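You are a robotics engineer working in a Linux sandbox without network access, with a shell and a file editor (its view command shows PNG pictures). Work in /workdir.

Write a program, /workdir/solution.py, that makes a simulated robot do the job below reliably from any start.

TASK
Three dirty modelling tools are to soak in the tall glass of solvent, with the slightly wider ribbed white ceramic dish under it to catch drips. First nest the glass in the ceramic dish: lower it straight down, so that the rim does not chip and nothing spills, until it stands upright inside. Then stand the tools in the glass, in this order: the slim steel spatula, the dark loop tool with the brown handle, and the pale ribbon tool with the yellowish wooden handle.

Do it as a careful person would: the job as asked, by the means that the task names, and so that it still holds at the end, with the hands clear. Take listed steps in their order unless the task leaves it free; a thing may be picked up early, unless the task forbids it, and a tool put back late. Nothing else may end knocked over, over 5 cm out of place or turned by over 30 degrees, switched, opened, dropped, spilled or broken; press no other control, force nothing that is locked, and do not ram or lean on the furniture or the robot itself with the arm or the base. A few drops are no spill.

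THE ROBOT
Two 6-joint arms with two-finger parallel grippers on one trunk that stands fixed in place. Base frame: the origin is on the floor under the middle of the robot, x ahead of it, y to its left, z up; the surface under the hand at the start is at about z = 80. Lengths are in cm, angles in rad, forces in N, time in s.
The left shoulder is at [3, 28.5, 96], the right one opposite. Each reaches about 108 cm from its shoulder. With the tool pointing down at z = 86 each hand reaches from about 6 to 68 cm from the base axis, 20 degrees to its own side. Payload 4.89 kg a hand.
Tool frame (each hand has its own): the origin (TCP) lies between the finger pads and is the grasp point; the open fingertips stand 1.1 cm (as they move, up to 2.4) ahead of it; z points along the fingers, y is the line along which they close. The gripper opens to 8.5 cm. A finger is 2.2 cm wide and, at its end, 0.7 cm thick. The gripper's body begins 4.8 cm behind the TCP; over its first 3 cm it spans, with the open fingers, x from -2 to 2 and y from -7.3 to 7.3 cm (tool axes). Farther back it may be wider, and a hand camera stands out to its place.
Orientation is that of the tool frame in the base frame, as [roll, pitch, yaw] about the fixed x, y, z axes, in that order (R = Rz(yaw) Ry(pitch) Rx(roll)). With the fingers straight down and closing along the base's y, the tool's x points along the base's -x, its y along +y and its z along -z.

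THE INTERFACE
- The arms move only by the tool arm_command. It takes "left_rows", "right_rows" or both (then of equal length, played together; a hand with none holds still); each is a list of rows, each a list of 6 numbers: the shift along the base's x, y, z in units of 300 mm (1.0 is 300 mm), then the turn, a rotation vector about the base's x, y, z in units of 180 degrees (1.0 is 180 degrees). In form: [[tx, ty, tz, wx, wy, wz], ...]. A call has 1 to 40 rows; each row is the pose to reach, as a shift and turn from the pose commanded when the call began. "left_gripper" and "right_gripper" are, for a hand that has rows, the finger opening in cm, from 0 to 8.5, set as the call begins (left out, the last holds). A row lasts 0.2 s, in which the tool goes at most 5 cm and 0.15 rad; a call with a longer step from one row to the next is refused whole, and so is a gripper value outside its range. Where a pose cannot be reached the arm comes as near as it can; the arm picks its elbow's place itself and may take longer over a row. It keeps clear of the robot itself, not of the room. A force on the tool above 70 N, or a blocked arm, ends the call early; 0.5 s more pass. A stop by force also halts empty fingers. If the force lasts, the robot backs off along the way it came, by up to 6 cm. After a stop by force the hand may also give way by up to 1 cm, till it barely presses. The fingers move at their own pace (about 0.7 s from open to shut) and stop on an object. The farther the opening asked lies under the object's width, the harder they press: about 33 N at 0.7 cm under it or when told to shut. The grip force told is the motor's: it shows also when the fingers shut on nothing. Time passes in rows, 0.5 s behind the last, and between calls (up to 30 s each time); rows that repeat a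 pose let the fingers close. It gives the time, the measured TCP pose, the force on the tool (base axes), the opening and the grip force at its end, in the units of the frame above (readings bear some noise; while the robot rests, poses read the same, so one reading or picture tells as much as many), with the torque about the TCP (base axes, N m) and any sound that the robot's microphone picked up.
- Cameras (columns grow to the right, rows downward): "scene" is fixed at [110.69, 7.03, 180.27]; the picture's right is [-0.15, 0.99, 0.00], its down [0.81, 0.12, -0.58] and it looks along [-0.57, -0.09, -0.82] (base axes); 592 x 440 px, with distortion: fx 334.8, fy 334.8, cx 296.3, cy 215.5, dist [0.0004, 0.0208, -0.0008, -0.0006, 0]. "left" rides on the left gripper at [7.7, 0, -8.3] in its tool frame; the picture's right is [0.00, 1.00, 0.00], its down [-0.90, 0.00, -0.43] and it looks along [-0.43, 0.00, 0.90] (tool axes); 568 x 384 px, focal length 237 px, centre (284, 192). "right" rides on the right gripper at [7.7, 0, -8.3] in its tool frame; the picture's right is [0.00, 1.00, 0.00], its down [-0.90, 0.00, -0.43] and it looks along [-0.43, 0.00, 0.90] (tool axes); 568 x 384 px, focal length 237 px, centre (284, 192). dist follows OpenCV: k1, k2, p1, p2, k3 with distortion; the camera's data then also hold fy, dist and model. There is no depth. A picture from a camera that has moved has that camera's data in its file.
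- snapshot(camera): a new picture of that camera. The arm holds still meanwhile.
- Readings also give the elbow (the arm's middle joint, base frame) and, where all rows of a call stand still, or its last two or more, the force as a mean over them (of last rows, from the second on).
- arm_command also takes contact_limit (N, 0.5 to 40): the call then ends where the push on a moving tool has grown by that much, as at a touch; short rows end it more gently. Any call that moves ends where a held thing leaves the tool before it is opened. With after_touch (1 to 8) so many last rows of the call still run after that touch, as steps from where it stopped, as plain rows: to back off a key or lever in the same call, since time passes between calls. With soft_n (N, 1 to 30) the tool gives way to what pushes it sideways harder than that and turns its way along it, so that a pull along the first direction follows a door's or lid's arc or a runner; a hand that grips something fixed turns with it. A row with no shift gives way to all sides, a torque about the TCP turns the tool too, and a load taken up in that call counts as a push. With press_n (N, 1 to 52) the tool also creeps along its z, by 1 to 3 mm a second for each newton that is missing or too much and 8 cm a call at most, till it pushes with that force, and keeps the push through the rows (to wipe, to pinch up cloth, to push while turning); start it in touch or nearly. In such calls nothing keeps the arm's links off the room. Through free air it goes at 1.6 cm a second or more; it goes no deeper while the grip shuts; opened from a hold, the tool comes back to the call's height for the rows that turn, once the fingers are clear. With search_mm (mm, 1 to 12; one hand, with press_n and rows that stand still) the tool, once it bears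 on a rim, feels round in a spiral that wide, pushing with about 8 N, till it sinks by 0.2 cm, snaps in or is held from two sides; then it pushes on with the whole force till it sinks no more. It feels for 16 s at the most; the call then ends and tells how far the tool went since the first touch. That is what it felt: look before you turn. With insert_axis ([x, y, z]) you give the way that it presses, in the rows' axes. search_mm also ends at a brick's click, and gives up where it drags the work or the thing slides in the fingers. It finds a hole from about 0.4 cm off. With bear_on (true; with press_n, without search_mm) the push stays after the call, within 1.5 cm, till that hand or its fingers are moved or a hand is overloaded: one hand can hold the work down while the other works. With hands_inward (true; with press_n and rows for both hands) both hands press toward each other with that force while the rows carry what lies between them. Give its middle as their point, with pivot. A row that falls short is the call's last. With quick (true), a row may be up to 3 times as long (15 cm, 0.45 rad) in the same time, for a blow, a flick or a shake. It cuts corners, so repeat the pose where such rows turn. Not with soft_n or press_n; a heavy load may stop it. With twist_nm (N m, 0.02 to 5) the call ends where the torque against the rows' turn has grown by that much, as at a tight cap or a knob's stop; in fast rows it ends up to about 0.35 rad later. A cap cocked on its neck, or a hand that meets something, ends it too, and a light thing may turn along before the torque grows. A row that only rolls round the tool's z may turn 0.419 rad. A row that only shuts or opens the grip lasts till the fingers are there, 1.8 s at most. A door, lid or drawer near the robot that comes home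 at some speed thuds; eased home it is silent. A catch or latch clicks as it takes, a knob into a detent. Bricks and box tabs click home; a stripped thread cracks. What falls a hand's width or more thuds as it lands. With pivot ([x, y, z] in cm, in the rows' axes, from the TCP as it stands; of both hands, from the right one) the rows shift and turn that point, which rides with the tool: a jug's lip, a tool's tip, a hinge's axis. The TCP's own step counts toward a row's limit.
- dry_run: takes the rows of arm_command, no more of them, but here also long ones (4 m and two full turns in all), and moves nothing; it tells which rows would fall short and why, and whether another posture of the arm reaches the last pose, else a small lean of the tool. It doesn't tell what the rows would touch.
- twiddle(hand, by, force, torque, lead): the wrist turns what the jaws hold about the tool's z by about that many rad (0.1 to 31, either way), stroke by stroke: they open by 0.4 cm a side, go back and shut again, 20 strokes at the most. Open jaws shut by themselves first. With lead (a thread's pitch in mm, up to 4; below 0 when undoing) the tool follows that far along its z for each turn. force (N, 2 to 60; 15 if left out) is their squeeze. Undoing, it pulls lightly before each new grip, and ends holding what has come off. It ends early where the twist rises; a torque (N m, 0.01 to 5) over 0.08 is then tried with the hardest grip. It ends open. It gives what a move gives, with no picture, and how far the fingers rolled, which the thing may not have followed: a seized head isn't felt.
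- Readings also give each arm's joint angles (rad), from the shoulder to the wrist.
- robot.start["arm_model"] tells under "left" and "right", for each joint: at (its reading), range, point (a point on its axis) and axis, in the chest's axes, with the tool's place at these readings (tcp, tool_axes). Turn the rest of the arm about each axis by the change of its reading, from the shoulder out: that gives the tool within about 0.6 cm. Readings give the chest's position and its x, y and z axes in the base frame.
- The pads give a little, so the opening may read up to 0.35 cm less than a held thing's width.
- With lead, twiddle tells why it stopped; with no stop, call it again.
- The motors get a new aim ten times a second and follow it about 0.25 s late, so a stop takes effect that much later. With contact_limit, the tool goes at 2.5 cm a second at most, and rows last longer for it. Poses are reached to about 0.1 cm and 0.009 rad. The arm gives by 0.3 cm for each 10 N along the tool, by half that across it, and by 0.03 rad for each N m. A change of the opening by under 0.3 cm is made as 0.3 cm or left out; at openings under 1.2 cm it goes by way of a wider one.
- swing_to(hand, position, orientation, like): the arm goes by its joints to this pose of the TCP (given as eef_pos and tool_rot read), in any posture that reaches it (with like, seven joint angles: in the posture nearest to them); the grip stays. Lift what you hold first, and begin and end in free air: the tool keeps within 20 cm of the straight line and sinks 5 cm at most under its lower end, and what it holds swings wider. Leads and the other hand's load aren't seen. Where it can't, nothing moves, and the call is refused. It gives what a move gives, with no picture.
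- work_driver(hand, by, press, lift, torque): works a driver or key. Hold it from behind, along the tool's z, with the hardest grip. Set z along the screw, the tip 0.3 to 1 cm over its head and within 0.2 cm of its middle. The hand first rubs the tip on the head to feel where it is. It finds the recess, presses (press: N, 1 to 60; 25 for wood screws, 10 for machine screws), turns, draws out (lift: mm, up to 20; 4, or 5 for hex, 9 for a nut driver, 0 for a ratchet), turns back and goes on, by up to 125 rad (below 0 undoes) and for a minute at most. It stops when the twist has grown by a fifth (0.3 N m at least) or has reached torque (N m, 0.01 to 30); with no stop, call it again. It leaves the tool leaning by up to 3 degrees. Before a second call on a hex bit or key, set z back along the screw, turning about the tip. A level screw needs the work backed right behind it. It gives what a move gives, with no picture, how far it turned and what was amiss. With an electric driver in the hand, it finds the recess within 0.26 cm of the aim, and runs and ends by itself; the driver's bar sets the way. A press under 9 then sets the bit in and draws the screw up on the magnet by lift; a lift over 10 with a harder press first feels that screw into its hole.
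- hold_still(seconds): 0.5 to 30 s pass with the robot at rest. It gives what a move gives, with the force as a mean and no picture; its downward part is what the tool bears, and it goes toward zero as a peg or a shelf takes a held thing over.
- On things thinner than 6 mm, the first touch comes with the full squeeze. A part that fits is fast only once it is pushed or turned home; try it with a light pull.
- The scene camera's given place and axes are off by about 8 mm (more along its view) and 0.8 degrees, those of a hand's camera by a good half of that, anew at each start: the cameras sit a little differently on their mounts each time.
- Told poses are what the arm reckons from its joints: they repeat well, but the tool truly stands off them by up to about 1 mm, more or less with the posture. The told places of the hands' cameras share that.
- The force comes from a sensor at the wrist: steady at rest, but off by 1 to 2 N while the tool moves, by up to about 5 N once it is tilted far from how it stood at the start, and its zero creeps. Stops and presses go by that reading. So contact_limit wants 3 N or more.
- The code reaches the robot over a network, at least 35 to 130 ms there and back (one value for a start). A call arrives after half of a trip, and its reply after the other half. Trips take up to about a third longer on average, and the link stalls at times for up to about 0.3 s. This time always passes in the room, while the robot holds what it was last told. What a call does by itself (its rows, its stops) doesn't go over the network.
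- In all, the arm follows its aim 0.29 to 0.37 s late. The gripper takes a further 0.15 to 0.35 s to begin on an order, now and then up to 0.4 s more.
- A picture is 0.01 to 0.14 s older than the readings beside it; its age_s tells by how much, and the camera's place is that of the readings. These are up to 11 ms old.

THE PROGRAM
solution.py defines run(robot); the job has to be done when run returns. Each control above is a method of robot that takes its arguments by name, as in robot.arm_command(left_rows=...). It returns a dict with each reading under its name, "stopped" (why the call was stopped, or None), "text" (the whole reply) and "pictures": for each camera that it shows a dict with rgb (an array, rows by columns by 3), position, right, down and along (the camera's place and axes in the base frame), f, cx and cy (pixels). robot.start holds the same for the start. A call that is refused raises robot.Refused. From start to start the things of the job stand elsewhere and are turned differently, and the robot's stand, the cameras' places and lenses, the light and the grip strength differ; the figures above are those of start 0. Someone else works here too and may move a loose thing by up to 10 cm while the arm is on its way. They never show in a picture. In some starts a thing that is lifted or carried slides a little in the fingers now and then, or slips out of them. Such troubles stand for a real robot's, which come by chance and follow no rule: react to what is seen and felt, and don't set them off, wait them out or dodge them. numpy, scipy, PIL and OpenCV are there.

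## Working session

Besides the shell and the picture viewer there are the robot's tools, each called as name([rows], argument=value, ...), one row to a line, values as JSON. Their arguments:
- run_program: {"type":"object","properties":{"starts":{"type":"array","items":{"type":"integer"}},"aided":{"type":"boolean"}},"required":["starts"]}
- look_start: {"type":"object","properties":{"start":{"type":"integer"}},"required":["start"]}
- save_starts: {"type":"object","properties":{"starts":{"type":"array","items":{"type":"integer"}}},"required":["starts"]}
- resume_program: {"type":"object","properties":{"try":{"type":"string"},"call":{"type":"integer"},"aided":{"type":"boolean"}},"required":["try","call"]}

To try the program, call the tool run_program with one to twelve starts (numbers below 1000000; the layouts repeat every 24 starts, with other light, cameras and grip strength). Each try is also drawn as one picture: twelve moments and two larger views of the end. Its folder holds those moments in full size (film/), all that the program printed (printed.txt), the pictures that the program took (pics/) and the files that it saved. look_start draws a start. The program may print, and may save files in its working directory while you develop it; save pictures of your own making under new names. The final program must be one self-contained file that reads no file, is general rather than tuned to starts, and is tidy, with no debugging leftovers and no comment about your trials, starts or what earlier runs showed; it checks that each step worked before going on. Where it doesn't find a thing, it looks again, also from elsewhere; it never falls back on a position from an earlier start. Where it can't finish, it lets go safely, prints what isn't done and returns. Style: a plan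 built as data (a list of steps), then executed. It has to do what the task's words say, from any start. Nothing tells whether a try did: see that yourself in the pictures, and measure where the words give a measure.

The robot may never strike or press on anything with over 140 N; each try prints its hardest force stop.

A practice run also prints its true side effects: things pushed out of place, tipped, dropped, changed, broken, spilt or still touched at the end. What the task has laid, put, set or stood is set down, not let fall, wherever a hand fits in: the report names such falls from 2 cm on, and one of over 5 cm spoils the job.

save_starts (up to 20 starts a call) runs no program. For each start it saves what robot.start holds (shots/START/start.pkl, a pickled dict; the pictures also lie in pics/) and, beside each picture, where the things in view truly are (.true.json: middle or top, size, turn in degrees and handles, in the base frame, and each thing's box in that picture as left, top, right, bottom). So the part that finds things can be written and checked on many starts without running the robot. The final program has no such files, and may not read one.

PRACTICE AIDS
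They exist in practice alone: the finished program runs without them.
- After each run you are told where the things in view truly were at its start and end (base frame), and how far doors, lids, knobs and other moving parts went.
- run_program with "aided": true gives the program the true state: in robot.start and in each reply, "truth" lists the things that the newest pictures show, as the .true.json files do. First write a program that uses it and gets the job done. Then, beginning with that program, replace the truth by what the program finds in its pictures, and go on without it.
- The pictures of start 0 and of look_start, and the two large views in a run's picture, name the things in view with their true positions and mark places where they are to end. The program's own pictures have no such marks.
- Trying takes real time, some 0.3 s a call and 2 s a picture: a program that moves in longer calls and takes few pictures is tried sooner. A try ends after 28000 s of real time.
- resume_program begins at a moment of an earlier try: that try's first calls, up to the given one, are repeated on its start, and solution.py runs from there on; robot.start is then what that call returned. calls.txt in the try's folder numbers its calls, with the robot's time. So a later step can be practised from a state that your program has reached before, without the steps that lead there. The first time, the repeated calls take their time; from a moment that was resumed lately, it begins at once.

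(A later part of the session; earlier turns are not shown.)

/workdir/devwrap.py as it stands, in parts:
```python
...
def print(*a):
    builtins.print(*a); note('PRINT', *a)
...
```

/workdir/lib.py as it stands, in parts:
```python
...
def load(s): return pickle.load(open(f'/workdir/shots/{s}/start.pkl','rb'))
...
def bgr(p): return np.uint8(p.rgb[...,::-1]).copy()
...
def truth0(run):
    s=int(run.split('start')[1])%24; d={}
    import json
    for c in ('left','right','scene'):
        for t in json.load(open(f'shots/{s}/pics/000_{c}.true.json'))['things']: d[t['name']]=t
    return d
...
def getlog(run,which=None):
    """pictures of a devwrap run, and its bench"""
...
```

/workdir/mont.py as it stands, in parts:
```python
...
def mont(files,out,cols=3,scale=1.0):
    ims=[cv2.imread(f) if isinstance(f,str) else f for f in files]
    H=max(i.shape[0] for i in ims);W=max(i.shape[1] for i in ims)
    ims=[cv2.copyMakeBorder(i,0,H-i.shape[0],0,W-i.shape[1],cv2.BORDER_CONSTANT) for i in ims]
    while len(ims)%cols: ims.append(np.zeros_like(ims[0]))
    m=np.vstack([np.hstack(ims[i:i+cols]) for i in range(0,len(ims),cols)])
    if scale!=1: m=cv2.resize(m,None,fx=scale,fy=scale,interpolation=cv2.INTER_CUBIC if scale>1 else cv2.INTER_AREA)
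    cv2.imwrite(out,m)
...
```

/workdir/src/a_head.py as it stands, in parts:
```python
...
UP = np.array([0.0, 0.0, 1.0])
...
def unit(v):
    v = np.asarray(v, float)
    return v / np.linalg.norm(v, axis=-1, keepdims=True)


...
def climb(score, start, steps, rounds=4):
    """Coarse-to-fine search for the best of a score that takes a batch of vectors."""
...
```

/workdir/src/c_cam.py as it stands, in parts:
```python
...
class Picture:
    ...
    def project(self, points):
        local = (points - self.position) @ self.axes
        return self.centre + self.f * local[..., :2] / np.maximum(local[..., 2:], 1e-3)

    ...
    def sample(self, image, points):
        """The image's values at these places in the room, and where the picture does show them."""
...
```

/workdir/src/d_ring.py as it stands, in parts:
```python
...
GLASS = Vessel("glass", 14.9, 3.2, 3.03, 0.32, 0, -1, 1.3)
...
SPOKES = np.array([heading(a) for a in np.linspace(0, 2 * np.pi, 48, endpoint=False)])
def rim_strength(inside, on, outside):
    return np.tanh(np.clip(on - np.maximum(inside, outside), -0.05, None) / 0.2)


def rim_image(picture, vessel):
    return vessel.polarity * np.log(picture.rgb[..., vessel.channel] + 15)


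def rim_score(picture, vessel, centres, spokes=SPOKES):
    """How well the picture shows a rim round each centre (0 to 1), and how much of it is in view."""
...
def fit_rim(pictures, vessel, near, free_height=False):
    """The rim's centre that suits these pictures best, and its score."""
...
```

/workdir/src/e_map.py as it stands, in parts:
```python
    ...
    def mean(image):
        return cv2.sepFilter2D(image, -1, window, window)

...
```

```bash
cd /workdir && cat src/h_job.py; cat devwrap.py lib.py mont.py
```

```text
# ---------------------------------------------------------------- the job

# Passes of a hand over the bench: from, to, pictures, the camera's side (degrees), the fingers' slant in x and y.
SURVEY = {
    "right": (((66, -10, 125), (54, -10, 125), 3, 50, (0.9, 0.5)),
              ((82, -22, 125), (58, -22, 125), 4, 70, (0.6, 1.0)),
              ((66, -42, 119), (56, -42, 119), 2, 125, (0.25, -0.1)),
              ((40, -28, 118), (32, -42, 118), 2, 180, (0, 0)),
              ((33, -20, 118), (40, -6, 118), 2, 180, (0, 0))),
    "left": (((32, 40, 118), (40, 28, 118), 2, 180, (0, 0)),
             ((33, 18, 118), (40, 6, 118), 2, 180, (0, 0)),
             ((58, 4, 124), (58, 22, 124), 3, -50, (0.9, -0.3)),
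             ((70, 24, 122), (84, 24, 122), 3, -60, (0.55, -0.6)),
             ((88, 32, 125), (66, 32, 125), 4, -75, (0.4, -1.0)),
             ((66, 44, 119), (52, 44, 119), 3, 235, (0.25, 0.1)))}
PARKING = {"left": (38.0, 50.0, 120.0), "right": (38.0, -50.0, 120.0)}
TOOL_SURE, TOOL_LIKELY = 0.52, 0.38
GLASS_WIDTHS = (5.7, 6.7)


def ring(centre, radius):
    return centre + radius * SPOKES[::12]


class Job:
    """The steps of the job, and what they learn along the way."""

    def __init__(self, robot):
        self.robot, self.body = robot, Body(robot)
        self.room = Room(self.body)
        self.cameras = {hand: Camera() for hand in HANDS}
        self.parked = {hand: self.body.arms[hand].solve(np.array(PARKING[hand]), leaning(np.pi))[0][0] for hand in HANDS}
        self.overview = None      # the bench from above, and the places of its cells
        self.last_seen = {}       # tool: about where it lay when last seen, or where it was lost

    # ---- moving and looking

    def check(self, stopped):
        if stopped:
            raise Failed(stopped)

    def go(self, hand, goal, load=None):
        """Take a hand to a posture by a clear way; a load (a rod in the hand's frame) is kept low."""
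        on_hand = hand_balls(self.body.opening(hand), 2.0)
        if self.room.bench is None:
            path = self.body.arms[hand].poses(joint_line([self.body.joints(hand), goal]))
        elif load is None:
            path = self.room.route(hand, goal, on_hand)
        else:
            path = self.room.route(hand, goal, np.vstack([on_hand, padded(load.balls(), 2.2)]), load.middle)
        self.check(self.body.follow(hand, path, 4.0 if load is None else 2.5))

    def go_to_pose(self, hand, pose, load=None):
        q, reached = self.body.arms[hand].solve(*pose)
        if not reached[0]:
            raise Failed(f"the {hand} arm cannot reach {np.round(pose[0])}")
        self.go(hand, q[0], load)

    def park(self, hand):
        if travel(self.body.joints(hand), self.parked[hand]) > 2:
            self.go(hand, self.parked[hand])
        if self.body.opening(hand) < FULL_OPEN - 0.5:
            self.body.grip(hand, FULL_OPEN)

    def look(self, hand):
        balls = [np.column_stack([centres[0], radii]) for centres, radii in (
            self.body.arms[h].balls(self.body.joints(h), hand_balls(self.body.opening(h))) for h in HANDS)]
        return Picture(self.cameras[hand], self.robot.snapshot(camera=hand)["pictures"][hand], np.vstack(balls))

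    def best_view(self, hand, points, distances, dislike, other_postures):
        """The cost and posture of the best view of the points; dislike rates the directions toward the camera."""
        views = [(np.inf, None)]
        for distance in distances:
            q, directions = self.room.viewpoints(hand, points, distance, other_postures)
            costs = dislike(directions) + strain(q) / 3 + travel(q, self.body.joints(hand)) / 120 + distance / 8
            views += zip(costs, q)
        return min(views, key=lambda view: view[0])

    def watch(self, hand, points, distances, dislike, other_postures):
        """Bring a hand's camera to where it sees the points while the other arm goes through these postures."""
        postures = np.vstack([other_postures, self.body.joints(other(hand))])
        _, posture = self.best_view(hand, points, distances, dislike, postures)
        if posture is None:
            raise Failed(f"the {hand} camera finds no clear view")
        self.go(hand, posture)

    def photograph(self, points, distances, earlier=()):
        """A picture of the points, from high up and from another side than the earlier ones, by either hand."""
        taken = [unit(picture.position - np.mean(points, axis=0)) for picture in earlier]

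        def dislike(directions):
            return 3 * (1 - directions[:, 2]) + sum(6 * np.maximum(0.6 - np.linalg.norm(directions - d, axis=1), 0)
                                                    for d in taken)

        views = {hand: self.best_view(hand, points, distances, dislike, self.parked[other(hand)]) for hand in HANDS}
        hand = min(HANDS, key=lambda h: views[h][0])
        if views[hand][1] is None:
            raise Failed(f"no camera can get a view of {np.round(np.mean(points, axis=0))}")
        self.park(other(hand))
        if self.body.opening(hand) < FULL_OPEN - 0.5:
            self.park(hand)
        self.go(hand, views[hand][1])
        return self.look(hand)

    # ---- surveying

    def survey_pictures(self):
        pictures, shift = [], self.room.random.uniform(-1.5, 1.5, 3) * [1, 1, 0]
        self.park("left")
        for hand, passes in SURVEY.items():
            for first, last, count, side, slant in passes:
                for p in np.linspace(first, last, count) + shift:
                    self.go_to_pose(hand, (p, aimed([*slant, -1], heading(np.radians(side)))))
                    pictures.append(self.look(hand))
            self.park(hand)
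        return pictures

    def survey(self):
        """Calibrate the cameras, find the glass and the dish, and map the bench."""
        pictures = self.survey_pictures()
        calibrate(pictures, list(self.cameras.values()))
        balance_colours(pictures, list(self.cameras.values()))
        for vessel in GLASS, DISH:
            rim = find_rim(pictures, vessel, TABLE_Z + vessel.height)
            if rim is None:
                raise Failed(f"the {vessel.name} is nowhere to be seen")
            self.room.rims[vessel] = rim
        self.room.bench = Bench(surface_points(pictures), self.room.rims.values())
        self.overview = top_view(pictures, self.room.bench, *WORK_AREA)

    # ---- the glass and the dish

    def update_rim(self, vessel, pictures, reach=13.0):
        """Find the vessel near where it was, and tell how far from there it is."""
        known = self.room.rims[vessel]
        rim = find_rim(pictures, vessel, known[2], known, (reach, reach))
        if rim is None:
            raise Failed(f"the {vessel.name} is not where it was")
        self.room.rims[vessel] = rim
        return np.linalg.norm(rim - known)

    def locate(self, vessel):
        """Look for a vessel from one side after another, in ever wider bounds."""
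        pictures = []
        for reach in 13.0, 20.0, 35.0, 50.0:
            known = self.room.rims[vessel]
            pictures.append(self.photograph(ring(known, 5), (24 + reach / 2,), pictures))
            rim = find_rim(pictures, vessel, known[2], known, (reach, reach))
            if rim is not None:
                self.room.rims[vessel] = rim
                return
        raise Failed(f"the {vessel.name} is nowhere to be seen")

    def nest_glass(self):
        rims = self.room.rims
        self.locate(DISH)
        self.locate(GLASS)
        plan, postures = plan_glass(self.room, self.parked)
        hand, watcher = plan.hand, other(plan.hand)
        self.park(hand)
        side = plan.place[:, 1]
        self.watch(watcher, np.vstack([ring(rims[DISH], 6), ring(rims[DISH] + UP * 15, 3.5)]), (30, 36),
                   lambda d: 4 * np.abs(d[:, 2] - 0.8) - np.abs(d @ side),
                   np.vstack([postures, self.body.arms[hand].solve(*plan.at(rims[GLASS], plan.pick))[0]]))
        self.take_glass(plan)
        try:
            self.carry_glass(plan)
        finally:
            self.set_down_glass(plan)
        self.check_nested([self.look(hand), self.look(watcher)])

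    def take_glass(self, plan):
        hand, rims = plan.hand, self.room.rims
        self.go_to_pose(hand, plan.clear_of(rims[GLASS], plan.pick))
        if self.update_rim(GLASS, [self.look(hand)]) > 2:
            raise Failed("the glass has been moved")
        start = plan.clear_of(rims[GLASS], plan.pick)
        try:
            self.check(self.body.move(hand, *start, step=1.0))
            if self.update_rim(GLASS, [self.look(hand)]) > 0.8:
                raise Failed("the glass has been moved")
            if self.body.feel(hand, *plan.at(rims[GLASS], plan.pick), step=0.45):
                raise Failed("the hand met something on its way round the glass")
            if not GLASS_WIDTHS[0] < self.body.grip(hand, 5.2) < GLASS_WIDTHS[1]:
                raise Failed("the fingers did not close on the glass")
        except Failed:
            self.body.grip(hand, FULL_OPEN)
            self.body.move(hand, *start, step=1.5)
            raise

    def carry_glass(self, plan):
        """Bring the held glass low over the table to the dish, then over its rim until it hangs over the middle."""
        hand, watcher, rims = plan.hand, other(plan.hand), self.room.rims
        if self.update_rim(DISH, [self.look(watcher)]) > 2:
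            raise Failed("the dish has been moved")
        glass, dish = rims[GLASS], rims[DISH]
        way = [self.body.pose(hand), plan.at(glass, plan.pick, CARRY_HEIGHT), plan.beside(glass, dish, CARRY_HEIGHT)]
        self.check(self.body.follow(hand, through(way), 1.2))
        if self.update_rim(DISH, [self.look(watcher)]) > 1:
            raise Failed("the dish has been moved")
        rim = self.held_rim(plan)
        way = [self.body.pose(hand), plan.beside(glass, dish, OVER_DISH + GLASS.height - plan.height - rim[2])]
        way.append((np.r_[rims[DISH][:2] - rim[:2], way[1][0][2]], plan.place))
        self.check(self.body.follow(hand, through(way), 1.0))
        if self.update_rim(DISH, [self.look(watcher)]) > 1:
            raise Failed("the dish has been moved")
        offset = (rims[DISH] - self.body.pose(hand)[0] - self.held_rim(plan)) * [1, 1, 0]
        self.check(self.body.move(hand, self.body.pose(hand)[0] + offset, step=0.3))

    def held_rim(self, plan):
        """Where the held glass's rim is, from the hand."""
        p = self.body.pose(plan.hand)[0]
        pictures = [self.look(hand) for hand in HANDS]
        fits = [fit_rim(pictures, GLASS, p + UP * (GLASS.height - plan.height - slid), True) for slid in (0, 1, 2)]
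        rim, score = max(fits, key=lambda fit: fit[1])
        if score < 0.6 * RIM_SEEN or np.linalg.norm((rim - p)[:2]) > 1.0:
            raise Failed("the glass does not hang upright in the hand")
        return rim - p

    def set_down_glass(self, plan):
        """Lower the glass straight down until it stands, let go and draw the hand back."""
        hand = plan.hand
        p, R = self.body.pose(hand)
        if self.body.opening(hand) > GLASS_WIDTHS[0]:
            self.body.feel(hand, plan.at(p, R, -0.5)[0], step=0.2)
        self.body.grip(hand, FULL_OPEN)
        p = self.body.pose(hand)[0]
        in_dish = np.linalg.norm((p - self.room.rims[DISH])[:2]) < DISH.radius
        self.room.rims[GLASS] = np.r_[p[:2], TABLE_Z + GLASS.height + DISH.floor * in_dish]
        self.body.move(hand, *plan.clear_of(p, R, p[2] - TABLE_Z - plan.height), step=1.0)

    def check_nested(self, pictures):
        rims = self.room.rims
        self.update_rim(DISH, pictures)
        self.update_rim(GLASS, pictures)
        rim, _ = fit_rim(pictures, GLASS, rims[GLASS], True)
        if np.linalg.norm((rim - rims[DISH])[:2]) > 1.3 or abs(rim[2] - TABLE_Z - DISH.floor - GLASS.height) > 0.7:
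            raise Failed("the glass does not stand upright in the dish")

    # ---- finding a tool

    def search(self, tool, pictures, centre, reach, count):
        view = top_view(pictures, self.room.bench, centre[:2] - reach, centre[:2] + reach)
        return [laid_on(self.room.bench, rod) for rod in lying_candidates(*view, tool, count)]

    def examine(self, guess):
        """Look closely at a likely place from two sides, and fit the tool to what is there."""
        points = guess.at(np.array([0, 0.5, 1]) * guess.tool.length) + UP * 0.5
        pictures = []
        for _ in range(2):
            pictures.append(self.photograph(points, (21, 26, 32), pictures))
        rods = [guess, *self.search(guess.tool, pictures, guess.middle, 13.0, 2)]
        fits = [fit_rod(pictures, rod, np.cross(UP, rod.axis), rod.tool.length / 2, (0.25, 0.15, 0.2, 0.025, 0.035))
                for rod in rods]
        return max(fits, key=lambda rod: rod.score)

    def guesses(self, tool):
        """Likely places of a tool: round where it was last, else by the survey, then by a new survey."""
        bench = self.room.bench
        if tool not in self.last_seen:
            rods = [laid_on(bench, rod) for rod in lying_candidates(*self.overview, tool, 5)]
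            self.last_seen[tool] = rods[0].middle
            yield from rods
        centre = np.r_[self.last_seen[tool][:2], bench.height(self.last_seen[tool]) + 1]
        pictures = []
        for _ in range(3):
            pictures.append(self.photograph(ring(centre, 4), (34, 42), pictures))
        yield from self.search(tool, pictures, centre, 24.0, 3)
        self.overview = top_view(self.survey_pictures(), bench, *WORK_AREA)
        yield from (laid_on(bench, rod) for rod in lying_candidates(*self.overview, tool, 6))

    def find_tool(self, tool):
        rods = []
        for guess in self.guesses(tool):
            try:
                rods.append(self.examine(guess))
            except Failed:
                continue
            if rods[-1].score > TOOL_SURE:
                break
        best = max(rods, key=lambda rod: rod.score, default=None)
        if best is None or best.score < TOOL_LIKELY:
            raise Failed(f"the {tool.name} is nowhere to be seen")
        self.last_seen[tool] = best.middle
        return best

    # ---- standing a tool in the glass

    def stand_tool(self, tool):
        grasp, rod = plan_grasp(self.room, self.find_tool(tool), self.parked)
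        hand, watcher = grasp.hand, other(grasp.hand)
        self.park(watcher)
        held = self.pick_up(grasp, rod)
        try:
            rod = self.insert(hand, held)
        except Failed:
            self.last_seen[tool] = held.carried(*self.body.pose(hand)).middle
            if self.holds(hand, tool):
                self.lay_down(hand, held)
            raise
        self.check_standing(rod, [self.look(hand), self.look(watcher)])

    def holds(self, hand, tool):
        return tool.widths[0] < self.body.opening(hand) < tool.widths[1]

    def pick_up(self, grasp, rod):
        """Close in on a lying tool, looking again at each stage; give the tool as the hand then holds it."""
        hand, tool = grasp.hand, rod.tool
        self.go_to_pose(hand, grasp.approach(rod)[0])
        self.body.grip(hand, TOOL_OPENING + 6 * abs(grasp.twist))
        try:
            for stage in 1, 2:
                rod = fit_rod([self.look(hand)], rod, np.cross(UP, rod.axis), grasp.grip, (0.15, 0.15, 0, 0.02, 0))
                if rod.score < 0.8 * TOOL_LIKELY:
                    raise Failed(f"the {tool.name} is no longer where it was")
                self.check(self.body.move(hand, *grasp.approach(rod)[stage], step=1.5))
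            self.body.feel(hand, grasp.pose(rod)[0] - UP * 0.9, step=0.12)
            self.body.grip(hand, 0.0)
            if not self.holds(hand, tool):
                raise Failed(f"the fingers did not close on the {tool.name}")
            held = self.as_gripped(grasp, rod)
            p, R = self.body.pose(hand)
            self.check(self.body.follow(hand, through([(p, R), (p + UP * 2, R), grasp.approach(rod)[0]]), 1.2))
        except Failed:
            self.body.grip(hand, TOOL_OPENING)
            self.body.follow(hand, through([self.body.pose(hand), *grasp.approach(rod)[1::-1]]), 1.5)
            raise
        return held

    def as_gripped(self, grasp, rod):
        """The rod in the hand's frame, drawn into the plane midway between the fingers."""
        held = rod.seen_from(*self.body.pose(grasp.hand))
        axis = unit(held.axis * [1, 0, 1])
        return replace(held, butt=held.at(grasp.grip) * [1, 0, 1] - grasp.grip * axis, axis=axis)

    def measure_held(self, hand, held, pictures):
        """The held tool as the pictures show it, in case it has slid or turned in the fingers."""
        p, R = self.body.pose(hand)
        grip = (PAD_CORNER - held.butt) @ held.axis
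        rod = fit_rod(pictures, held.carried(p, R), R[:, 1], grip, (0.5, 0, 0, 0.02, 0.12), coloured=False)
        rod = fit_rod(pictures, rod, R[:, 1], grip, (0.15, 0.05, 0.1, 0.01, 0.02), coloured=False)
        return rod.seen_from(p, R)

    def insert(self, hand, held):
        """Carry the held tool over the glass, lower it until it stands on the floor, and let it go."""
        watcher, room, tool = other(hand), self.room, held.tool
        plan = plan_insertion(room, hand, held, self.parked[watcher])
        postures = self.body.arms[hand].solve(plan.p + np.outer([0, plan.hover], UP), [plan.R] * 2)[0]
        rim, side = room.rims[GLASS], plan.R[:, 1]
        self.watch(watcher, np.vstack([ring(rim, 3), rim - UP * 12, rim + UP * 13]), (25, 30, 36),
                   lambda d: 3 * np.abs(d[:, 2] - 0.55) - 2 * np.abs(d @ side), postures)
        self.go_to_pose(hand, plan.pose(plan.hover), held)
        blocked = []
        for _ in range(4):
            pictures = [self.look(hand), self.look(watcher)]
            if not self.holds(hand, tool):
                raise Failed(f"the {tool.name} has slipped out of the hand")
            held = self.measure_held(hand, held, pictures)
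            self.update_rim(GLASS, pictures)
            plan = plan_insertion(room, hand, held, None, blocked)
            self.shift_over_glass(hand, plan)
            lowest = max(plan.least, -1.2)
            if not self.body.feel(hand, *plan.pose(max(lowest, 0) + 1.5), step=0.45):
                self.body.feel(hand, *plan.pose(lowest), step=0.12)
            rod = held.carried(*self.body.pose(hand))
            if not self.holds(hand, tool) or self.body.pose(hand)[0][2] - plan.p[2] < max(lowest + 0.5, 1.7):
                self.body.grip(hand, release_opening(self.body.opening(hand)))
                self.check(self.body.move(hand, *plan.pose(plan.hover - 4), step=1.0))
                return rod
            blocked.append(rod.tip)
            self.check(self.body.move(hand, *plan.pose(plan.hover), step=1.0))
        raise Failed(f"the {tool.name} does not go down into the glass")

    def shift_over_glass(self, hand, plan):
        here, there = self.body.pose(hand), plan.pose(plan.hover)
        self.check(self.body.follow(hand, straight(here, there), 1.5))

    def check_standing(self, rod, pictures):
        """Find the released tool in the glass, and keep its place for the tools that follow."""
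        rod = replace(rod, butt=rod.butt - UP * (rod.tip[2] - self.room.rims[GLASS][2] + GLASS.height - GLASS.floor))
        rod = fit_rod(pictures, rod, heading(0), rod.tool.length, (0, 0.4, 0.4, 0.06, 0.06), coloured=False)
        self.room.standing[rod.tool] = rod

    def lay_down(self, hand, held):
        raise NotImplementedError

    # ---- finishing

    def withdraw(self):
        for hand in HANDS:
            self.park(hand)


WORK_AREA = (20.0, -50.0), (116.0, 60.0)

PLAN = [
    ("survey the bench", Job.survey, (), 2),
    ("nest the glass in the dish", Job.nest_glass, (), 5),
    ("stand the steel spatula in the glass", Job.stand_tool, (SPATULA,), 6),
    ("stand the dark loop tool in the glass", Job.stand_tool, (LOOP_TOOL,), 6),
    ("stand the pale ribbon tool in the glass", Job.stand_tool, (RIBBON_TOOL,), 6),
    ("take the hands clear", Job.withdraw, (), 2),
]


def run(robot):
    job = Job(robot)
    for index, (aim, step, arguments, attempts) in enumerate(PLAN):
        for _ in range(attempts):
            try:
                step(job, *arguments)
                break
            except Failed as trouble:
                print(f"Trying to {aim}: {trouble}.")
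        else:
            print("Not done: " + "; ".join(entry[0] for entry in PLAN[index:]) + ".")
            return
    print("Done: the glass stands in the dish with the three tools in it.")


# ======== development wrapper (not part of the final program)
import pickle, time, traceback, builtins
np.set_printoptions(precision=2, suppress=True, linewidth=200)
_out = open('log.txt', 'w'); _log = []; _state = dict(job=None, stack=[], truth={}, t0=time.time())
def note(*a):
    j = _state['job']; _out.write('%5.0f %4.0f ' % (j.body.now['t'] if j else 0, time.time() - _state['t0']) + ' '.join(map(str, a)) + '\n'); _out.flush()
def print(*a):
    builtins.print(*a); note('PRINT', *a)
def _fmt(v):
    if isinstance(v, Rod): return 'Rod(%s butt %s tip %s %.2f)' % (v.tool.name[:6], v.butt, v.tip, v.score)
    if isinstance(v, (Tool, Vessel)): return v.name
    if isinstance(v, Insertion): return 'Ins(az %d tilt %d least %.2f)' % (np.degrees(np.arctan2(v.R[1, 0], v.R[0, 0])), np.degrees(np.arccos(-v.R[2, 2])), v.least)
    if isinstance(v, Grasp): return 'Grasp(%s %.1f lean %d twist %d)' % (v.hand, v.grip, round(np.degrees(v.lean)), round(np.degrees(v.twist)))
    if isinstance(v, GlassPlan): return 'GP(%s %.1f az %d %d)' % (v.hand, v.height, *[np.degrees(np.arctan2(R[1, 0], R[0, 0])) for R in (v.pick, v.place)])
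    if isinstance(v, (tuple, list)): return '(' + ', '.join(_fmt(x) for x in v) + ')'
    if isinstance(v, float): return '%.2f' % v
    if isinstance(v, np.ndarray) and v.size > 6: return '[..]'
    return str(v)
def _trace(owner, name, show=True):
    f = owner[name] if isinstance(owner, dict) else getattr(owner, name)
    def g(*a, **k):
        _state['stack'].append(name)
        try:
            r = f(*a, **k)
            if show: note(' ' * len(_state['stack']), name, [x.name for x in a if isinstance(x, (Tool, Vessel))] or '', '->', _fmt(r), show(a) if callable(show) else '')
            return r
        finally: _state['stack'].pop()
    owner.__setitem__(name, g) if isinstance(owner, dict) else setattr(owner, name, g)
def _tr(name):
    t = _state['truth'].get(name); return 'TRUE %s yaw %s tilt %s z %s' % (t['centre'], t['yaw'], t['tilt'], t['foot_top_z']) if t else ''
for _n in ('plan_glass', 'plan_grasp', 'plan_insertion', 'fit_rod', 'lying_candidates'): _trace(globals(), _n, _n not in ('fit_rod',) or True)
for _n in ('survey_pictures', 'examine', 'find_tool', 'pick_up', 'insert', 'take_glass', 'carry_glass', 'locate', 'check_nested', 'search'):
    if hasattr(Job, _n): _trace(Job, _n, _n in ('examine', 'pick_up', 'insert'))
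_trace(Job, 'held_rim'); _trace(Job, 'measure_held')
_trace(Job, 'update_rim', lambda a: (a[0].room.rims[a[1]], _tr('tall glass' if a[1] is GLASS else 'spirit dish')))
_trace(Job, 'check_standing', lambda a: _tr(a[1].tool.name))
_trace(Body, 'feel', lambda a: (a[0].pose(a[1])[0] - a[2], a[0].now[a[1] + '_ft_force'], a[0].opening(a[1])))
_trace(Body, 'grip')
_command = Body.command
def _cmd(self, hand, rows, **o):
    r = _command(self, hand, rows, **o); _state['calls'] = _state.get('calls', 0) + 1
    if r and 'as was asked' not in r: note('STOP call', _state['calls'], hand, r, self.pose(hand)[0], self.opening(hand), self.now.get('sound'))
    return r
Body.command = _cmd
_init = Job.__init__
def _new(self, robot):
    _init(self, robot); _state['job'] = self; snap = robot.snapshot
    class R:
        def snapshot(_, camera):
            x = snap(camera=camera); _state['calls'] = _state.get('calls', 0) + 1
            d = dict(x['pictures'][camera]); d['rgb'] = cv2.imencode('.png', np.asarray(d['rgb']))[1]
            tag = 'survey' if 'survey_pictures' in _state['stack'] and self.room.bench is None else '/'.join(_state['stack'])
            _log.append(dict(tag=tag, cam=camera, pic=d, now={k: v for k, v in self.body.now.items() if k not in ('pictures', 'arm_model', 'text', 'truth')}, truth=x.get('truth')))
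            if tag != 'survey': note('    pic', len(_log) - 1, 'call', _state['calls'], camera, tag, self.body.pose(camera)[0])
            for t in x.get('truth') or []:
                o = _state['truth'].get(t['name'])
                if o and not t['name'].startswith(('clay cr', 'clay pe', 'clay co')) and np.linalg.norm(np.subtract(o['centre'], t['centre'])) > .25: note('      MOVED', t['name'], t['centre'], t.get('yaw'), t.get('tilt'), t.get('foot_top_z'))
                _state['truth'][t['name']] = t
            return x
    self.robot = R()
Job.__init__ = _new
_run = run
def run(robot):
    try: _run(robot)
    except Exception: note(traceback.format_exc()); raise
    finally:
        j = _state['job']; pickle.dump(_log, open('log.pkl', 'wb'))
        pickle.dump({h: c.mount for h, c in j.cameras.items()}, open('mounts.pkl', 'wb'))
        if j.room.bench: pickle.dump({k: (v.astype(np.float16) if k == 'free' else v) for k, v in j.room.bench.__dict__.items()}, open('bench.pkl', 'wb'))
import glob,pickle
for _f in sorted(glob.glob('/workdir/src/*.py')): exec(compile(open(_f).read(),_f,'exec'))
np.set_printoptions(precision=2,suppress=True,linewidth=170)
def load(s): return pickle.load(open(f'/workdir/shots/{s}/start.pkl','rb'))
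class FakeRobot:
    class Refused(Exception): pass
    def __init__(s,st): s.start=st
def robot_balls(arms,now):
    out=[]
    for h in HANDS:
        w=now[h+'_grip_width']
        c,r=arms[h].balls(np.array(now[h+'_joint angles'])[Arm.JOINTS],np.vstack([finger_balls(w),gripper_balls(w)])); out.append(np.column_stack([c[0],r]))
    return np.vstack(out)
def loadrun(path):
    L=pickle.load(open(path+'/log.pkl','rb')); st=load(0); arms={h:Arm(st,h) for h in HANDS}; mounts={h:Camera() for h in HANDS}
    P=[]
    for e in L:
        if e['cam']=='scene': continue
        p=Picture(mounts[e['cam']],e['pic'],robot_balls(arms,e['now'])); p.hand=e['cam']; p.tag=e['tag']; p.truth={t['name']:t for t in e.get('truth') or []}; p.now=e['now']; P.append(p)
    return P,mounts
RUNS=['runs/005_start0']+['runs/006_start%d'%i for i in range(1,9)]
def bgr(p): return np.uint8(p.rgb[...,::-1]).copy()
from mont import mont
def getrun(run):
    P,m=loadrun(run); M=pickle.load(open('mounts.pkl','rb'))
    if run not in M:
        calibrate([p for p in P if p.tag=='survey'],list(m.values())); M[run]={h:v.mount.copy() for h,v in m.items()}; pickle.dump(M,open('mounts.pkl','wb'))
    for h in m: m[h].mount[:]=M[run][h]
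    balance_colours([p for p in P if p.tag=='survey'],list(m.values()))
    for p in P: p.free=p.clear_of(p.robot_balls,0.3)
    return P
def truth0(run):
    s=int(run.split('start')[1])%24; d={}
    import json
    for c in ('left','right','scene'):
        for t in json.load(open(f'shots/{s}/pics/000_{c}.true.json'))['things']: d[t['name']]=t
    return d
def topview(cloud,k=4,lo=(10,-70),hi=(120,70)):
    n=((hi[0]-lo[0])*2,(hi[1]-lo[1])*2); H=np.full(n,np.nan); ij=np.int32((cloud[:,:2]-lo)*2); ok=(ij>=0).all(1)&(ij<n).all(1)
    o=np.argsort(cloud[ok,2]); H[tuple(ij[ok][o].T)]=cloud[ok,2][o]
    return colour(H,k)
def colour(H,k):
    v=np.uint8(np.interp(np.nan_to_num(H),[79,81,85,88,112],[0,40,80,190,255])); im=cv2.applyColorMap(v,cv2.COLORMAP_TURBO); im[np.isnan(H)]=255
    return cv2.resize(im,None,fx=k/2,fy=k/2,interpolation=cv2.INTER_NEAREST)
SURV=['runs/011_start%d'%i for i in (0,1,11,12,13,14)]
import os
def getcloud(run,P):
    f=run+'/cloud.npy'
    if not os.path.exists(f): np.save(f,surface_points([p for p in P if p.tag=='survey']))
    return np.load(f)
def getbench(run,P):
    T=truth0(run); return Bench(getcloud(run,P),[np.array(T[n]['centre']) for n in('tall glass','spirit dish')])

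def true_rod(run,name):
    sg,z0,sl,half={'steel spatula':(-1,85.78,0,7.85),'dark loop tool':(1,87.0,0,5.65),'pale ribbon tool':(1,86.65,-0.105,8.0)}[name]
    t=truth0(run)[name]; u=unit(heading(np.radians(t['yaw']+(1.0 if sg>0 else 0)))*sg+UP*sl); return np.array([*t['centre'][:2],z0])-half*u,u
def showtones(v):
    s=np.exp(np.clip(v[...,0],-3,1.5))*330; g=(s*(1-v[...,1]+v[...,2]))/3; return np.uint8(np.clip(np.stack([g-v[...,2]*s,g,g+v[...,1]*s],-1),0,255))
def getlog(run,which=None):
    """pictures of a devwrap run, and its bench"""
    L=pickle.load(open(run+'/log.pkl','rb')); st=load(0); arms={h:Arm(st,h) for h in HANDS}; cams={h:Camera() for h in HANDS}
    for h,m in pickle.load(open(run+'/mounts.pkl','rb')).items(): cams[h].mount[:]=m
    P=[]
    for e in L:
        d=dict(e['pic']); d['rgb']=cv2.imdecode(d['rgb'],cv2.IMREAD_UNCHANGED)
        p=Picture(cams[e['cam']],d,robot_balls(arms,e['now'])); p.hand=e['cam']; p.tag=e['tag']; p.truth={t['name']:t for t in e.get('truth') or []}; p.now=e['now']; P.append(p)
    balance_colours([p for p in P if p.tag=='survey'],list(cams.values()))
    b=Bench.__new__(Bench); b.__dict__=pickle.load(open(run+'/bench.pkl','rb')); b.free=b.free.astype(np.float32)
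    return P,b
import sys,cv2,numpy as np
def mont(files,out,cols=3,scale=1.0):
    ims=[cv2.imread(f) if isinstance(f,str) else f for f in files]
    H=max(i.shape[0] for i in ims);W=max(i.shape[1] for i in ims)
    ims=[cv2.copyMakeBorder(i,0,H-i.shape[0],0,W-i.shape[1],cv2.BORDER_CONSTANT) for i in ims]
    while len(ims)%cols: ims.append(np.zeros_like(ims[0]))
    m=np.vstack([np.hstack(ims[i:i+cols]) for i in range(0,len(ims),cols)])
    if scale!=1: m=cv2.resize(m,None,fx=scale,fy=scale,interpolation=cv2.INTER_CUBIC if scale>1 else cv2.INTER_AREA)
    cv2.imwrite(out,m)
if __name__=='__main__': mont(sys.argv[4:],sys.argv[1],int(sys.argv[2]),float(sys.argv[3]))
```

View /workdir/v/a.png

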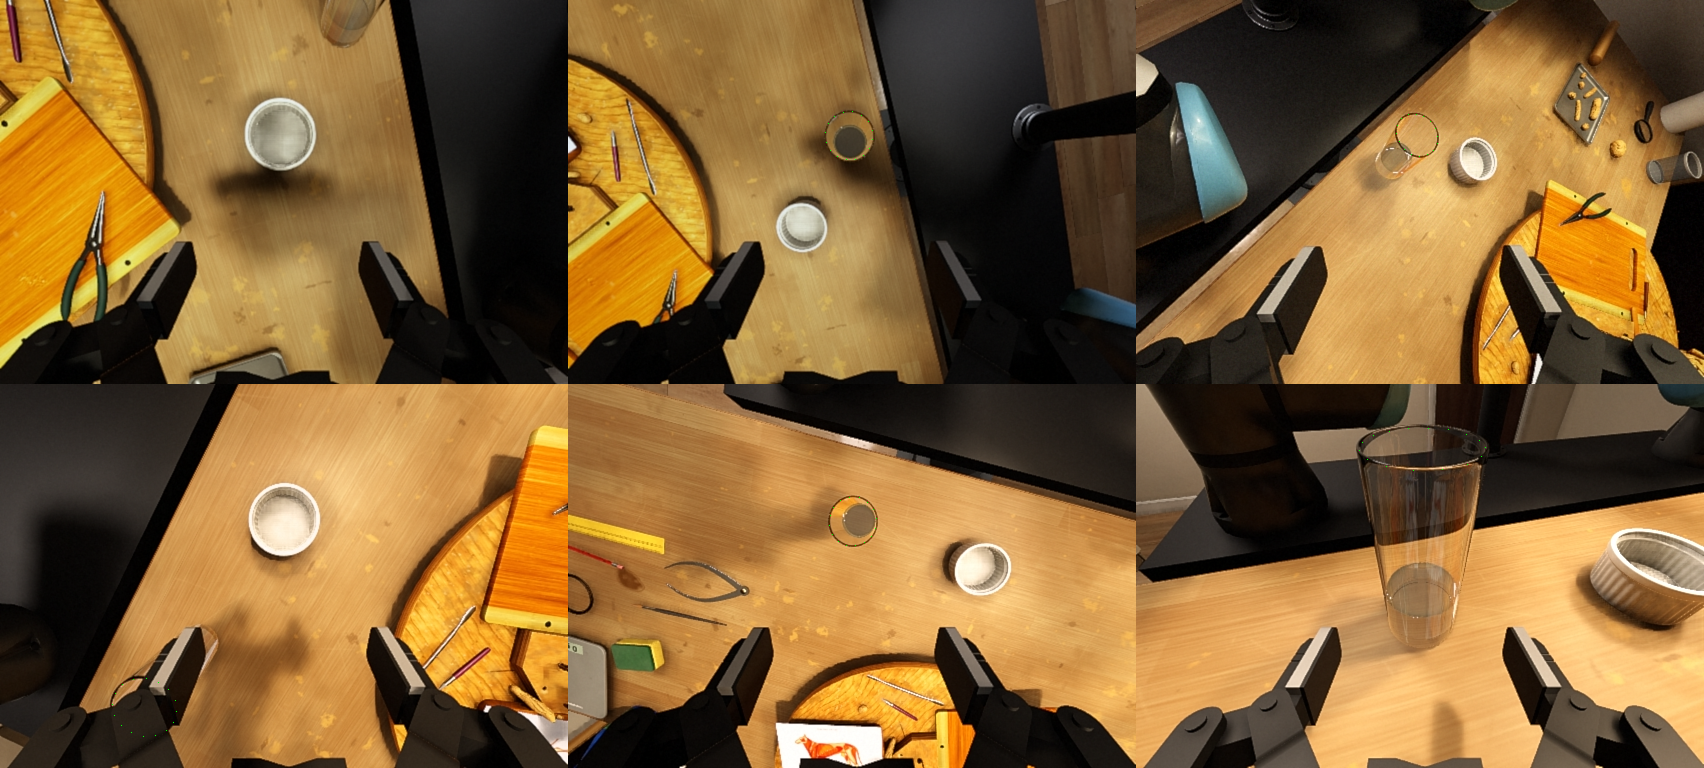

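```bash
cd /workdir && cat runs/012_start0/log.txt; cat runs/012_start7/log.txt | head -60; ls runs runs/012_start0
```

```text
  107  132     pic 30 call 65 left locate [ 40.08  14.16 104.75]
  110  135     pic 31 call 67 left locate [ 27.95   1.63 115.07]
  117  142     pic 32 call 70 right locate [ 30.03 -22.66 113.26]
  117  143   plan_glass  -> (GP(left 7.0 az 135 135), [..]) 
  134  159     pic 33 call 74 left take_glass [ 31.12 -11.37  87.99]
  134  159 PRINT Trying to nest the glass in the dish: the glass is not where it was.
  147  172     pic 34 call 78 left locate [ 44.03  -4.32 102.37]
  149  175     pic 35 call 80 left locate [ 31.48 -11.89 115.05]
  152  178     pic 36 call 82 left locate [ 18.18  -4.05 118.63]
  152  179   plan_glass  -> (GP(left 7.0 az 135 135), [..]) 
  171  195     pic 37 call 87 left take_glass [ 31.09 -11.43  88.01]
  171  196 PRINT Trying to nest the glass in the dish: the glass is not where it was.
  184  210     pic 38 call 91 left locate [ 44.09  -4.21 102.4 ]
  187  212     pic 39 call 93 left locate [ 31.41 -11.92 114.98]
  190  216     pic 40 call 95 left locate [ 18.28  -4.01 118.74]
  190  217   plan_glass  -> (GP(left 7.0 az 135 135), [..]) 
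  209  234     pic 41 call 100 left take_glass [ 31.1  -11.33  88.  ]
  209  234 PRINT Trying to nest the glass in the dish: the glass is not where it was.
  221  247     pic 42 call 104 left locate [ 44.03  -4.35 102.4 ]
  224  250     pic 43 call 106 left locate [ 31.49 -11.77 115.06]
  227  254     pic 44 call 108 left locate [ 18.25  -4.02 118.67]
  227  254   plan_glass  -> (GP(left 7.0 az 135 135), [..]) 
  246  271     pic 45 call 113 left take_glass [ 31.1  -11.36  87.97]
  246  271 PRINT Trying to nest the glass in the dish: the glass is not where it was.
  258  284     pic 46 call 117 left locate [ 43.99  -4.32 102.33]
  260  287     pic 47 call 119 left locate [ 31.47 -11.72 115.03]
  263  290     pic 48 call 121 left locate [ 18.21  -4.02 118.71]
  263  291   plan_glass  -> (GP(left 7.0 az 135 135), [..]) 
  282  307     pic 49 call 126 left take_glass [ 31.16 -11.37  87.98]
  282  307 PRINT Trying to nest the glass in the dish: the glass is not where it was.
  282  307 PRINT Not done: nest the glass in the dish; stand the steel spatula in the glass; stand the dark loop tool in the glass; stand the pale ribbon tool in the glass; take the hands clear.
  107  132     pic 30 call 65 right locate [ 37.49 -10.52 104.65]
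  110  135     pic 31 call 67 right locate [ 36.17 -22.43 115.71]
  110  136   plan_glass  -> (GP(right 7.0 az 165 165), [..]) 
  121  147     pic 32 call 71 right take_glass [ 38.26 -27.92  87.96]
  121  147 PRINT Trying to nest the glass in the dish: the glass is not where it was.
  127  153     pic 33 call 74 left locate [ 35.55   4.33 104.69]
  134  160     pic 34 call 77 right locate [ 33.42 -33.24 115.22]
  134  161   plan_glass  -> (GP(right 7.0 az 165 165), [..]) 
  145  171     pic 35 call 81 right take_glass [ 38.35 -28.02  87.99]
  145  171 PRINT Trying to nest the glass in the dish: the glass is not where it was.
  152  177     pic 36 call 84 left locate [ 35.44   4.23 104.68]
  159  184     pic 37 call 87 right locate [ 33.48 -33.37 115.2 ]
  159  185   plan_glass  -> (GP(right 7.0 az 165 165), [..]) 
  170  195     pic 38 call 91 right take_glass [ 38.29 -27.98  88.05]
  170  195 PRINT Trying to nest the glass in the dish: the glass is not where it was.
  176  202     pic 39 call 94 left locate [ 35.45   4.18 104.82]
  183  209     pic 40 call 97 right locate [ 33.49 -33.3  115.21]
  183  210   plan_glass  -> (GP(right 7.0 az 165 165), [..]) 
  194  220     pic 41 call 101 right take_glass [ 38.35 -27.99  87.98]
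  194  220 PRINT Trying to nest the glass in the dish: the glass is not where it was.
  200  227     pic 42 call 104 left locate [ 35.47   4.26 104.74]
  208  233     pic 43 call 107 right locate [ 33.46 -33.29 115.18]
  208  234   plan_glass  -> (GP(right 7.0 az 165 165), [..]) 
  219  244     pic 44 call 111 right take_glass [ 38.28 -28.03  87.95]
  219  244 PRINT Trying to nest the glass in the dish: the glass is not where it was.
  219  244 PRINT Not done: nest the glass in the dish; stand the steel spatula in the glass; stand the dark loop tool in the glass; stand the pale ribbon tool in the glass; take the hands clear.
runs:
003_start4
004_start0
005_start0
006_start1
006_start2
006_start3
006_start4
006_start5
006_start6
006_start7
006_start8
007_start7
008_start8
009_start3
010_start0
010_start1
010_start10
010_start2
010_start3
010_start9
011_start0
011_start1
011_start11
011_start12
011_start13
011_start14
012_start0
012_start7

runs/012_start0:
bench.pkl
calls.txt
film
film.png
log.pkl
log.txt
mounts.pkl
pics
printed.txt
solution.py
```

```bash
cd /workdir && cat > t7.py <<'EOF'
from lib import *
def rim_score2(picture, vessel, centres, spokes=SPOKES, flank=None, dark=40):
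    points = np.asarray(centres)[..., None, :] + vessel.rim_radius * spokes
    sides = unit(np.cross(np.cross(UP, spokes), points - picture.position))
    fl=flank or vessel.rim_flank
    values, seen = picture.sample(rim_image(picture, vessel), points + np.multiply.outer(fl*np.array([-1, 0, 1]), sides))
    seen = seen.all(axis=0)
    if vessel.polarity<0: seen &= np.maximum(values[0],values[2]) < -np.log(dark+15)
    strength = rim_strength(*values) * seen
    return strength.sum(axis=-1) / np.maximum(seen.sum(axis=-1), len(spokes) / 3), seen.mean(axis=-1)
for run in ('runs/012_start0','runs/012_start7'):
    P,b=getlog(run); T=truth0(run); g=np.r_[T['tall glass']['centre'][:2],0]
    cv2.imwrite('v/ext_%s.png'%run[-1],np.uint8(b.extent*255))
    print(run,g, 'extent x from', [12+0.5*np.argmax(b.extent[:,int((y+75)*2)]) for y in (-40,-20,0,20)])
    for i,p in enumerate(P[:34]):
        if rim_score(p,GLASS,g+UP*94.9)[1]<0.5: continue
        d=p.position-g-UP*95; 
        out=[]
        for z in (94.7,94.9,95.1,95.3):
            f=lambda c: rim_score2(p,GLASS,c)[0]
            c=climb(f,g+UP*z,(0.15,0.15,0)); out.append('%.2f %s'%(f(c),(c-g)[:2]))
        print(i,p.tag,'dist %d el %d'%(np.linalg.norm(d),np.degrees(np.arcsin(unit(d)[2]))),'old %.2f'%fit_rim([p],GLASS,g+UP*94.9)[1],'seen %.2f'%rim_score2(p,GLASS,g+UP*95)[1],' | '.join(out))
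EOF
python t7.py
python - <<'EOF'
import json,numpy as np
for s in range(24):
    d={}
    for c in ('left','right','scene'):
        for t in json.load(open(f'/workdir/shots/{s}/pics/000_{c}.true.json'))['things']: d[t['name']]=t
    g,h=np.array(d['tall glass']['centre']),np.array(d['spirit dish']['centre'])
    print(s,g[:2],h[:2],round(np.linalg.norm((g-h)[:2]),1),end=' ; ')
print(d['tall glass'],d['spirit dish'])
EOF
```

```text
runs/012_start0 [25.8 -6.1  0. ] extent x from [np.float64(21.5), np.float64(21.0), np.float64(21.5), np.float64(21.5)]
9 survey dist 38 el 53 old 0.97 seen 0.56 0.92 [0.15 0.11] | 0.97 [0.09 0.  ] | 0.99 [ 0.13 -0.15] | 0.99 [ 0.17 -0.28]
11 survey dist 34 el 65 old 0.98 seen 1.00 0.95 [0.04 0.06] | 0.98 [ 0.04 -0.04] | 0.99 [ 0.04 -0.11] | 0.99 [ 0.04 -0.21]
12 survey dist 31 el 77 old 0.86 seen 0.56 0.83 [ 0.17 -0.06] | 0.86 [ 0.19 -0.06] | 0.87 [ 0.22 -0.04] | 0.87 [ 0.24 -0.04]
15 survey dist 39 el 53 old 0.80 seen 1.00 0.74 [-0.02 -0.21] | 0.84 [-0.04 -0.08] | 0.91 [-0.04  0.08] | 0.95 [-0.04  0.21]
16 survey dist 34 el 67 old 0.94 seen 0.62 0.91 [ 0.   -0.06] | 0.95 [0.04 0.02] | 0.96 [0.06 0.09] | 0.97 [0.07 0.15]
31 locate dist 30 el 84 old 0.33 seen 0.92 0.32 [-0.09 -0.13] | 0.35 [-0.07  0.  ] | 0.39 [-0.04 -0.02] | 0.42 [-0.04  0.02]
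32 locate dist 33 el 58 old 0.85 seen 1.00 0.79 [-0.02  0.09] | 0.89 [-0.04  0.  ] | 0.94 [-0.04 -0.11] | 0.96 [-0.02 -0.22]
33 take_glass dist 13 el 16 old 0.06 seen 0.21 0.24 [0.17 0.08] | 0.69 [-0.17  0.34] | 0.69 [0.36 0.21] | 0.39 [0.43 0.38]
runs/012_start7 [ 31.1 -26.    0. ] extent x from [np.float64(21.0), np.float64(21.0), np.float64(21.5), np.float64(21.5)]
9 survey dist 31 el 84 old 0.96 seen 1.00 0.93 [-0.06 -0.06] | 0.96 [-0.06 -0.07] | 0.97 [-0.04 -0.07] | 0.98 [-0.04 -0.07]
10 survey dist 36 el 59 old 0.90 seen 1.00 0.83 [0.   0.04] | 0.91 [-0.04 -0.06] | 0.95 [-0.09 -0.15] | 0.97 [-0.13 -0.24]
11 survey dist 32 el 75 old 0.91 seen 1.00 0.87 [-0.13 -0.02] | 0.91 [-0.17  0.02] | 0.93 [-0.19  0.04] | 0.94 [-0.21  0.06]
12 survey dist 36 el 58 old 0.94 seen 1.00 0.88 [-0.11 -0.13] | 0.94 [-0.09  0.  ] | 0.97 [-0.09  0.11] | 0.99 [-0.07  0.23]
16 survey dist 44 el 45 old 0.89 seen 0.62 0.91 [ 0.04 -0.09] | 0.93 [0.04 0.06] | 0.95 [0.04 0.23] | 0.96 [0.06 0.41]
26 survey dist 78 el 31 old 0.06 seen 0.54 0.44 [-0.38 -0.52] | 0.47 [-0.21 -0.19] | 0.48 [-0.04  0.07] | 0.49 [0.11 0.38]
31 locate dist 30 el 84 old 0.79 seen 1.00 0.71 [-0.06 -0.02] | 0.79 [-0.09  0.02] | 0.84 [-0.09  0.04] | 0.86 [-0.11  0.06]
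32 take_glass dist 13 el 16 old 0.27 seen 0.33 0.34 [-0.38 -0.02] | 0.66 [-0.41  0.07] | 0.52 [0.09 0.06] | 0.41 [ 0.07 -0.32]
0 [25.8 -6.1] [38.   6.3] 17.4 ; 1 [ 29.1 -20.2] [27.1 18.5] 38.8 ; 2 [40.9 -9.6] [ 28.2 -19.2] 15.9 ; 3 [ 27.4 -32.5] [26.4 11.7] 44.2 ; 4 [ 24.8 -22.3] [23.2  5.1] 27.4 ; 5 [ 30.9 -30.6] [31.8  2.5] 33.1 ; 6 [26.5 -5.3] [26.6  7. ] 12.3 ; 7 [ 31.1 -26. ] [33.5 -3.6] 22.5 ; 8 [ 25.5 -37. ] [26.   5.2] 42.2 ; 9 [ 40.1 -35.8] [34.6 -1.8] 34.4 ; 10 [ 41.8 -26.1] [28.7 16.6] 44.7 ; 11 [26.8 -8.7] [ 44.3 -10.1] 17.6 ; 12 [44.9 -7.5] [30.5 24.2] 34.8 ; 13 [ 36.3 -14.3] [35.4 10.3] 24.6 ; 14 [31.7 -3.1] [27.2 22.7] 26.2 ; 15 [39.  -7.9] [39.7 19.6] 27.5 ; 16 [ 40.4 -26.5] [35.4  3.2] 30.1 ; 17 [ 43.1 -18.3] [24.  24.8] 47.1 ; 18 [ 33.8 -11.7] [44.6  0.1] 16.0 ; 19 [ 40.2 -33.3] [ 22.9 -17.1] 23.7 ; 20 [ 38.6 -15.2] [39.5 10.4] 25.6 ; 21 [ 41.1 -32.9] [30.2  3.1] 37.6 ; 22 [ 36.8 -40.1] [26.8  0.1] 41.4 ; 23 [28.5 -0.3] [30.5 29.6] 30.0 ; {'name': 'tall glass', 'centre': [28.5, -0.3, 87.5], 'size': [6.4, 6.2, 15.0], 'yaw': 162.0, 'tilt': 0, 'foot_top_z': [80.0, 95.0], 'box': [306, 163, 328, 206]} {'name': 'spirit dish', 'centre': [30.5, 29.6, 82.3], 'size': [9.0, 8.8, 4.6], 'yaw': 91.0, 'tilt': 0, 'foot_top_z': [80.0, 84.6], 'box': [377, 227, 408, 259]}
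```

```bash
cd /workdir && cat > t7.py <<'EOF'
from lib import *
def rim_score2(picture, vessel, centres, spokes=SPOKES, dark=40):
    points = np.asarray(centres)[..., None, :] + vessel.rim_radius * spokes
    sides = unit(np.cross(np.cross(UP, spokes), points - picture.position))
    values, seen = picture.sample(rim_image(picture, vessel), points + np.multiply.outer(vessel.rim_flank*np.array([-1, 0, 1]), sides))
    seen = seen.all(axis=0)
    if vessel.polarity<0: seen &= np.maximum(values[0],values[2]) < -np.log(dark+15)
    strength = rim_strength(*values) * seen
    return strength.sum(axis=-1) / np.maximum(seen.sum(axis=-1), len(spokes) / 3), seen.mean(axis=-1)
S=[]
for run in ('runs/012_start0','runs/012_start7'):
    P,b=getlog(run); T=truth0(run); g=np.r_[T['tall glass']['centre'][:2],0]
    S+=[(p,g) for p in P[:34] if rim_score(p,GLASS,g+UP*94.9)[1]>0.5 and np.linalg.norm(p.position-g-UP*95)<50]
for r in (3.03,3.08,3.13,3.18):
  for fl in (0.25,0.32,0.4):
    V=replace(GLASS,rim_radius=r,rim_flank=fl); o=[]
    for p,g in S:
        f=lambda c: rim_score2(p,V,c)[0]
        c=climb(f,g+UP*94.9,(0.15,0.15,0)); o.append(f(c))
    print(r,fl,np.array(o),np.mean(o).round(3))
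ims=[]
for p,g in [S[5],S[7],S[-2],S[-1]]:
    u=p.project(g+UP*90); k=int(237*9/np.linalg.norm(p.position-g-UP*90)); 
    ims.append(cv2.resize(cv2.getRectSubPix(bgr(p),(2*k,2*k),tuple(u)),(480,480),interpolation=cv2.INTER_CUBIC))
mont(ims,'v/a.png',4)
EOF
python t7.py
```

```text
3.03 0.25 [0.97 0.97 0.88 0.72 0.92 0.32 0.77 0.62 0.96 0.83 0.91 0.89 0.89 0.84 0.64] 0.808
3.03 0.32 [0.97 0.98 0.86 0.84 0.95 0.35 0.89 0.69 0.96 0.91 0.91 0.94 0.93 0.79 0.66] 0.843
3.03 0.4 [0.98 0.98 0.83 0.85 0.95 0.39 0.9  0.69 0.95 0.92 0.9  0.94 0.94 0.71 0.69] 0.842
3.08 0.25 [0.99 0.99 0.89 0.95 0.96 0.41 0.95 0.62 0.98 0.98 0.95 0.99 0.96 0.94 0.46] 0.869
3.08 0.32 [0.99 0.99 0.87 0.96 0.97 0.43 0.97 0.62 0.98 0.98 0.94 0.99 0.97 0.88 0.6 ] 0.877
3.08 0.4 [0.99 1.   0.85 0.97 0.96 0.44 0.96 0.69 0.97 0.98 0.93 0.99 0.97 0.79 0.62] 0.874
3.13 0.25 [1.   0.99 0.89 0.98 0.97 0.57 0.96 0.69 0.96 0.98 0.89 0.99 0.96 0.93 0.54] 0.887
3.13 0.32 [1.   0.99 0.86 0.98 0.97 0.6  0.97 0.62 0.97 0.98 0.92 0.99 0.97 0.88 0.65] 0.89
3.13 0.4 [1.   0.99 0.85 0.98 0.96 0.62 0.97 0.69 0.96 0.98 0.91 0.99 0.97 0.79 0.6 ] 0.884
3.18 0.25 [1.   0.8  0.88 0.92 0.93 0.66 0.82 0.7  0.6  0.86 0.54 0.83 0.86 0.64 0.59] 0.775
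3.18 0.32 [1.   0.92 0.86 0.96 0.95 0.68 0.89 0.62 0.82 0.94 0.65 0.93 0.91 0.75 0.67] 0.836
3.18 0.4 [0.99 0.93 0.85 0.96 0.95 0.69 0.91 0.62 0.84 0.94 0.71 0.94 0.93 0.69 0.65] 0.84
```

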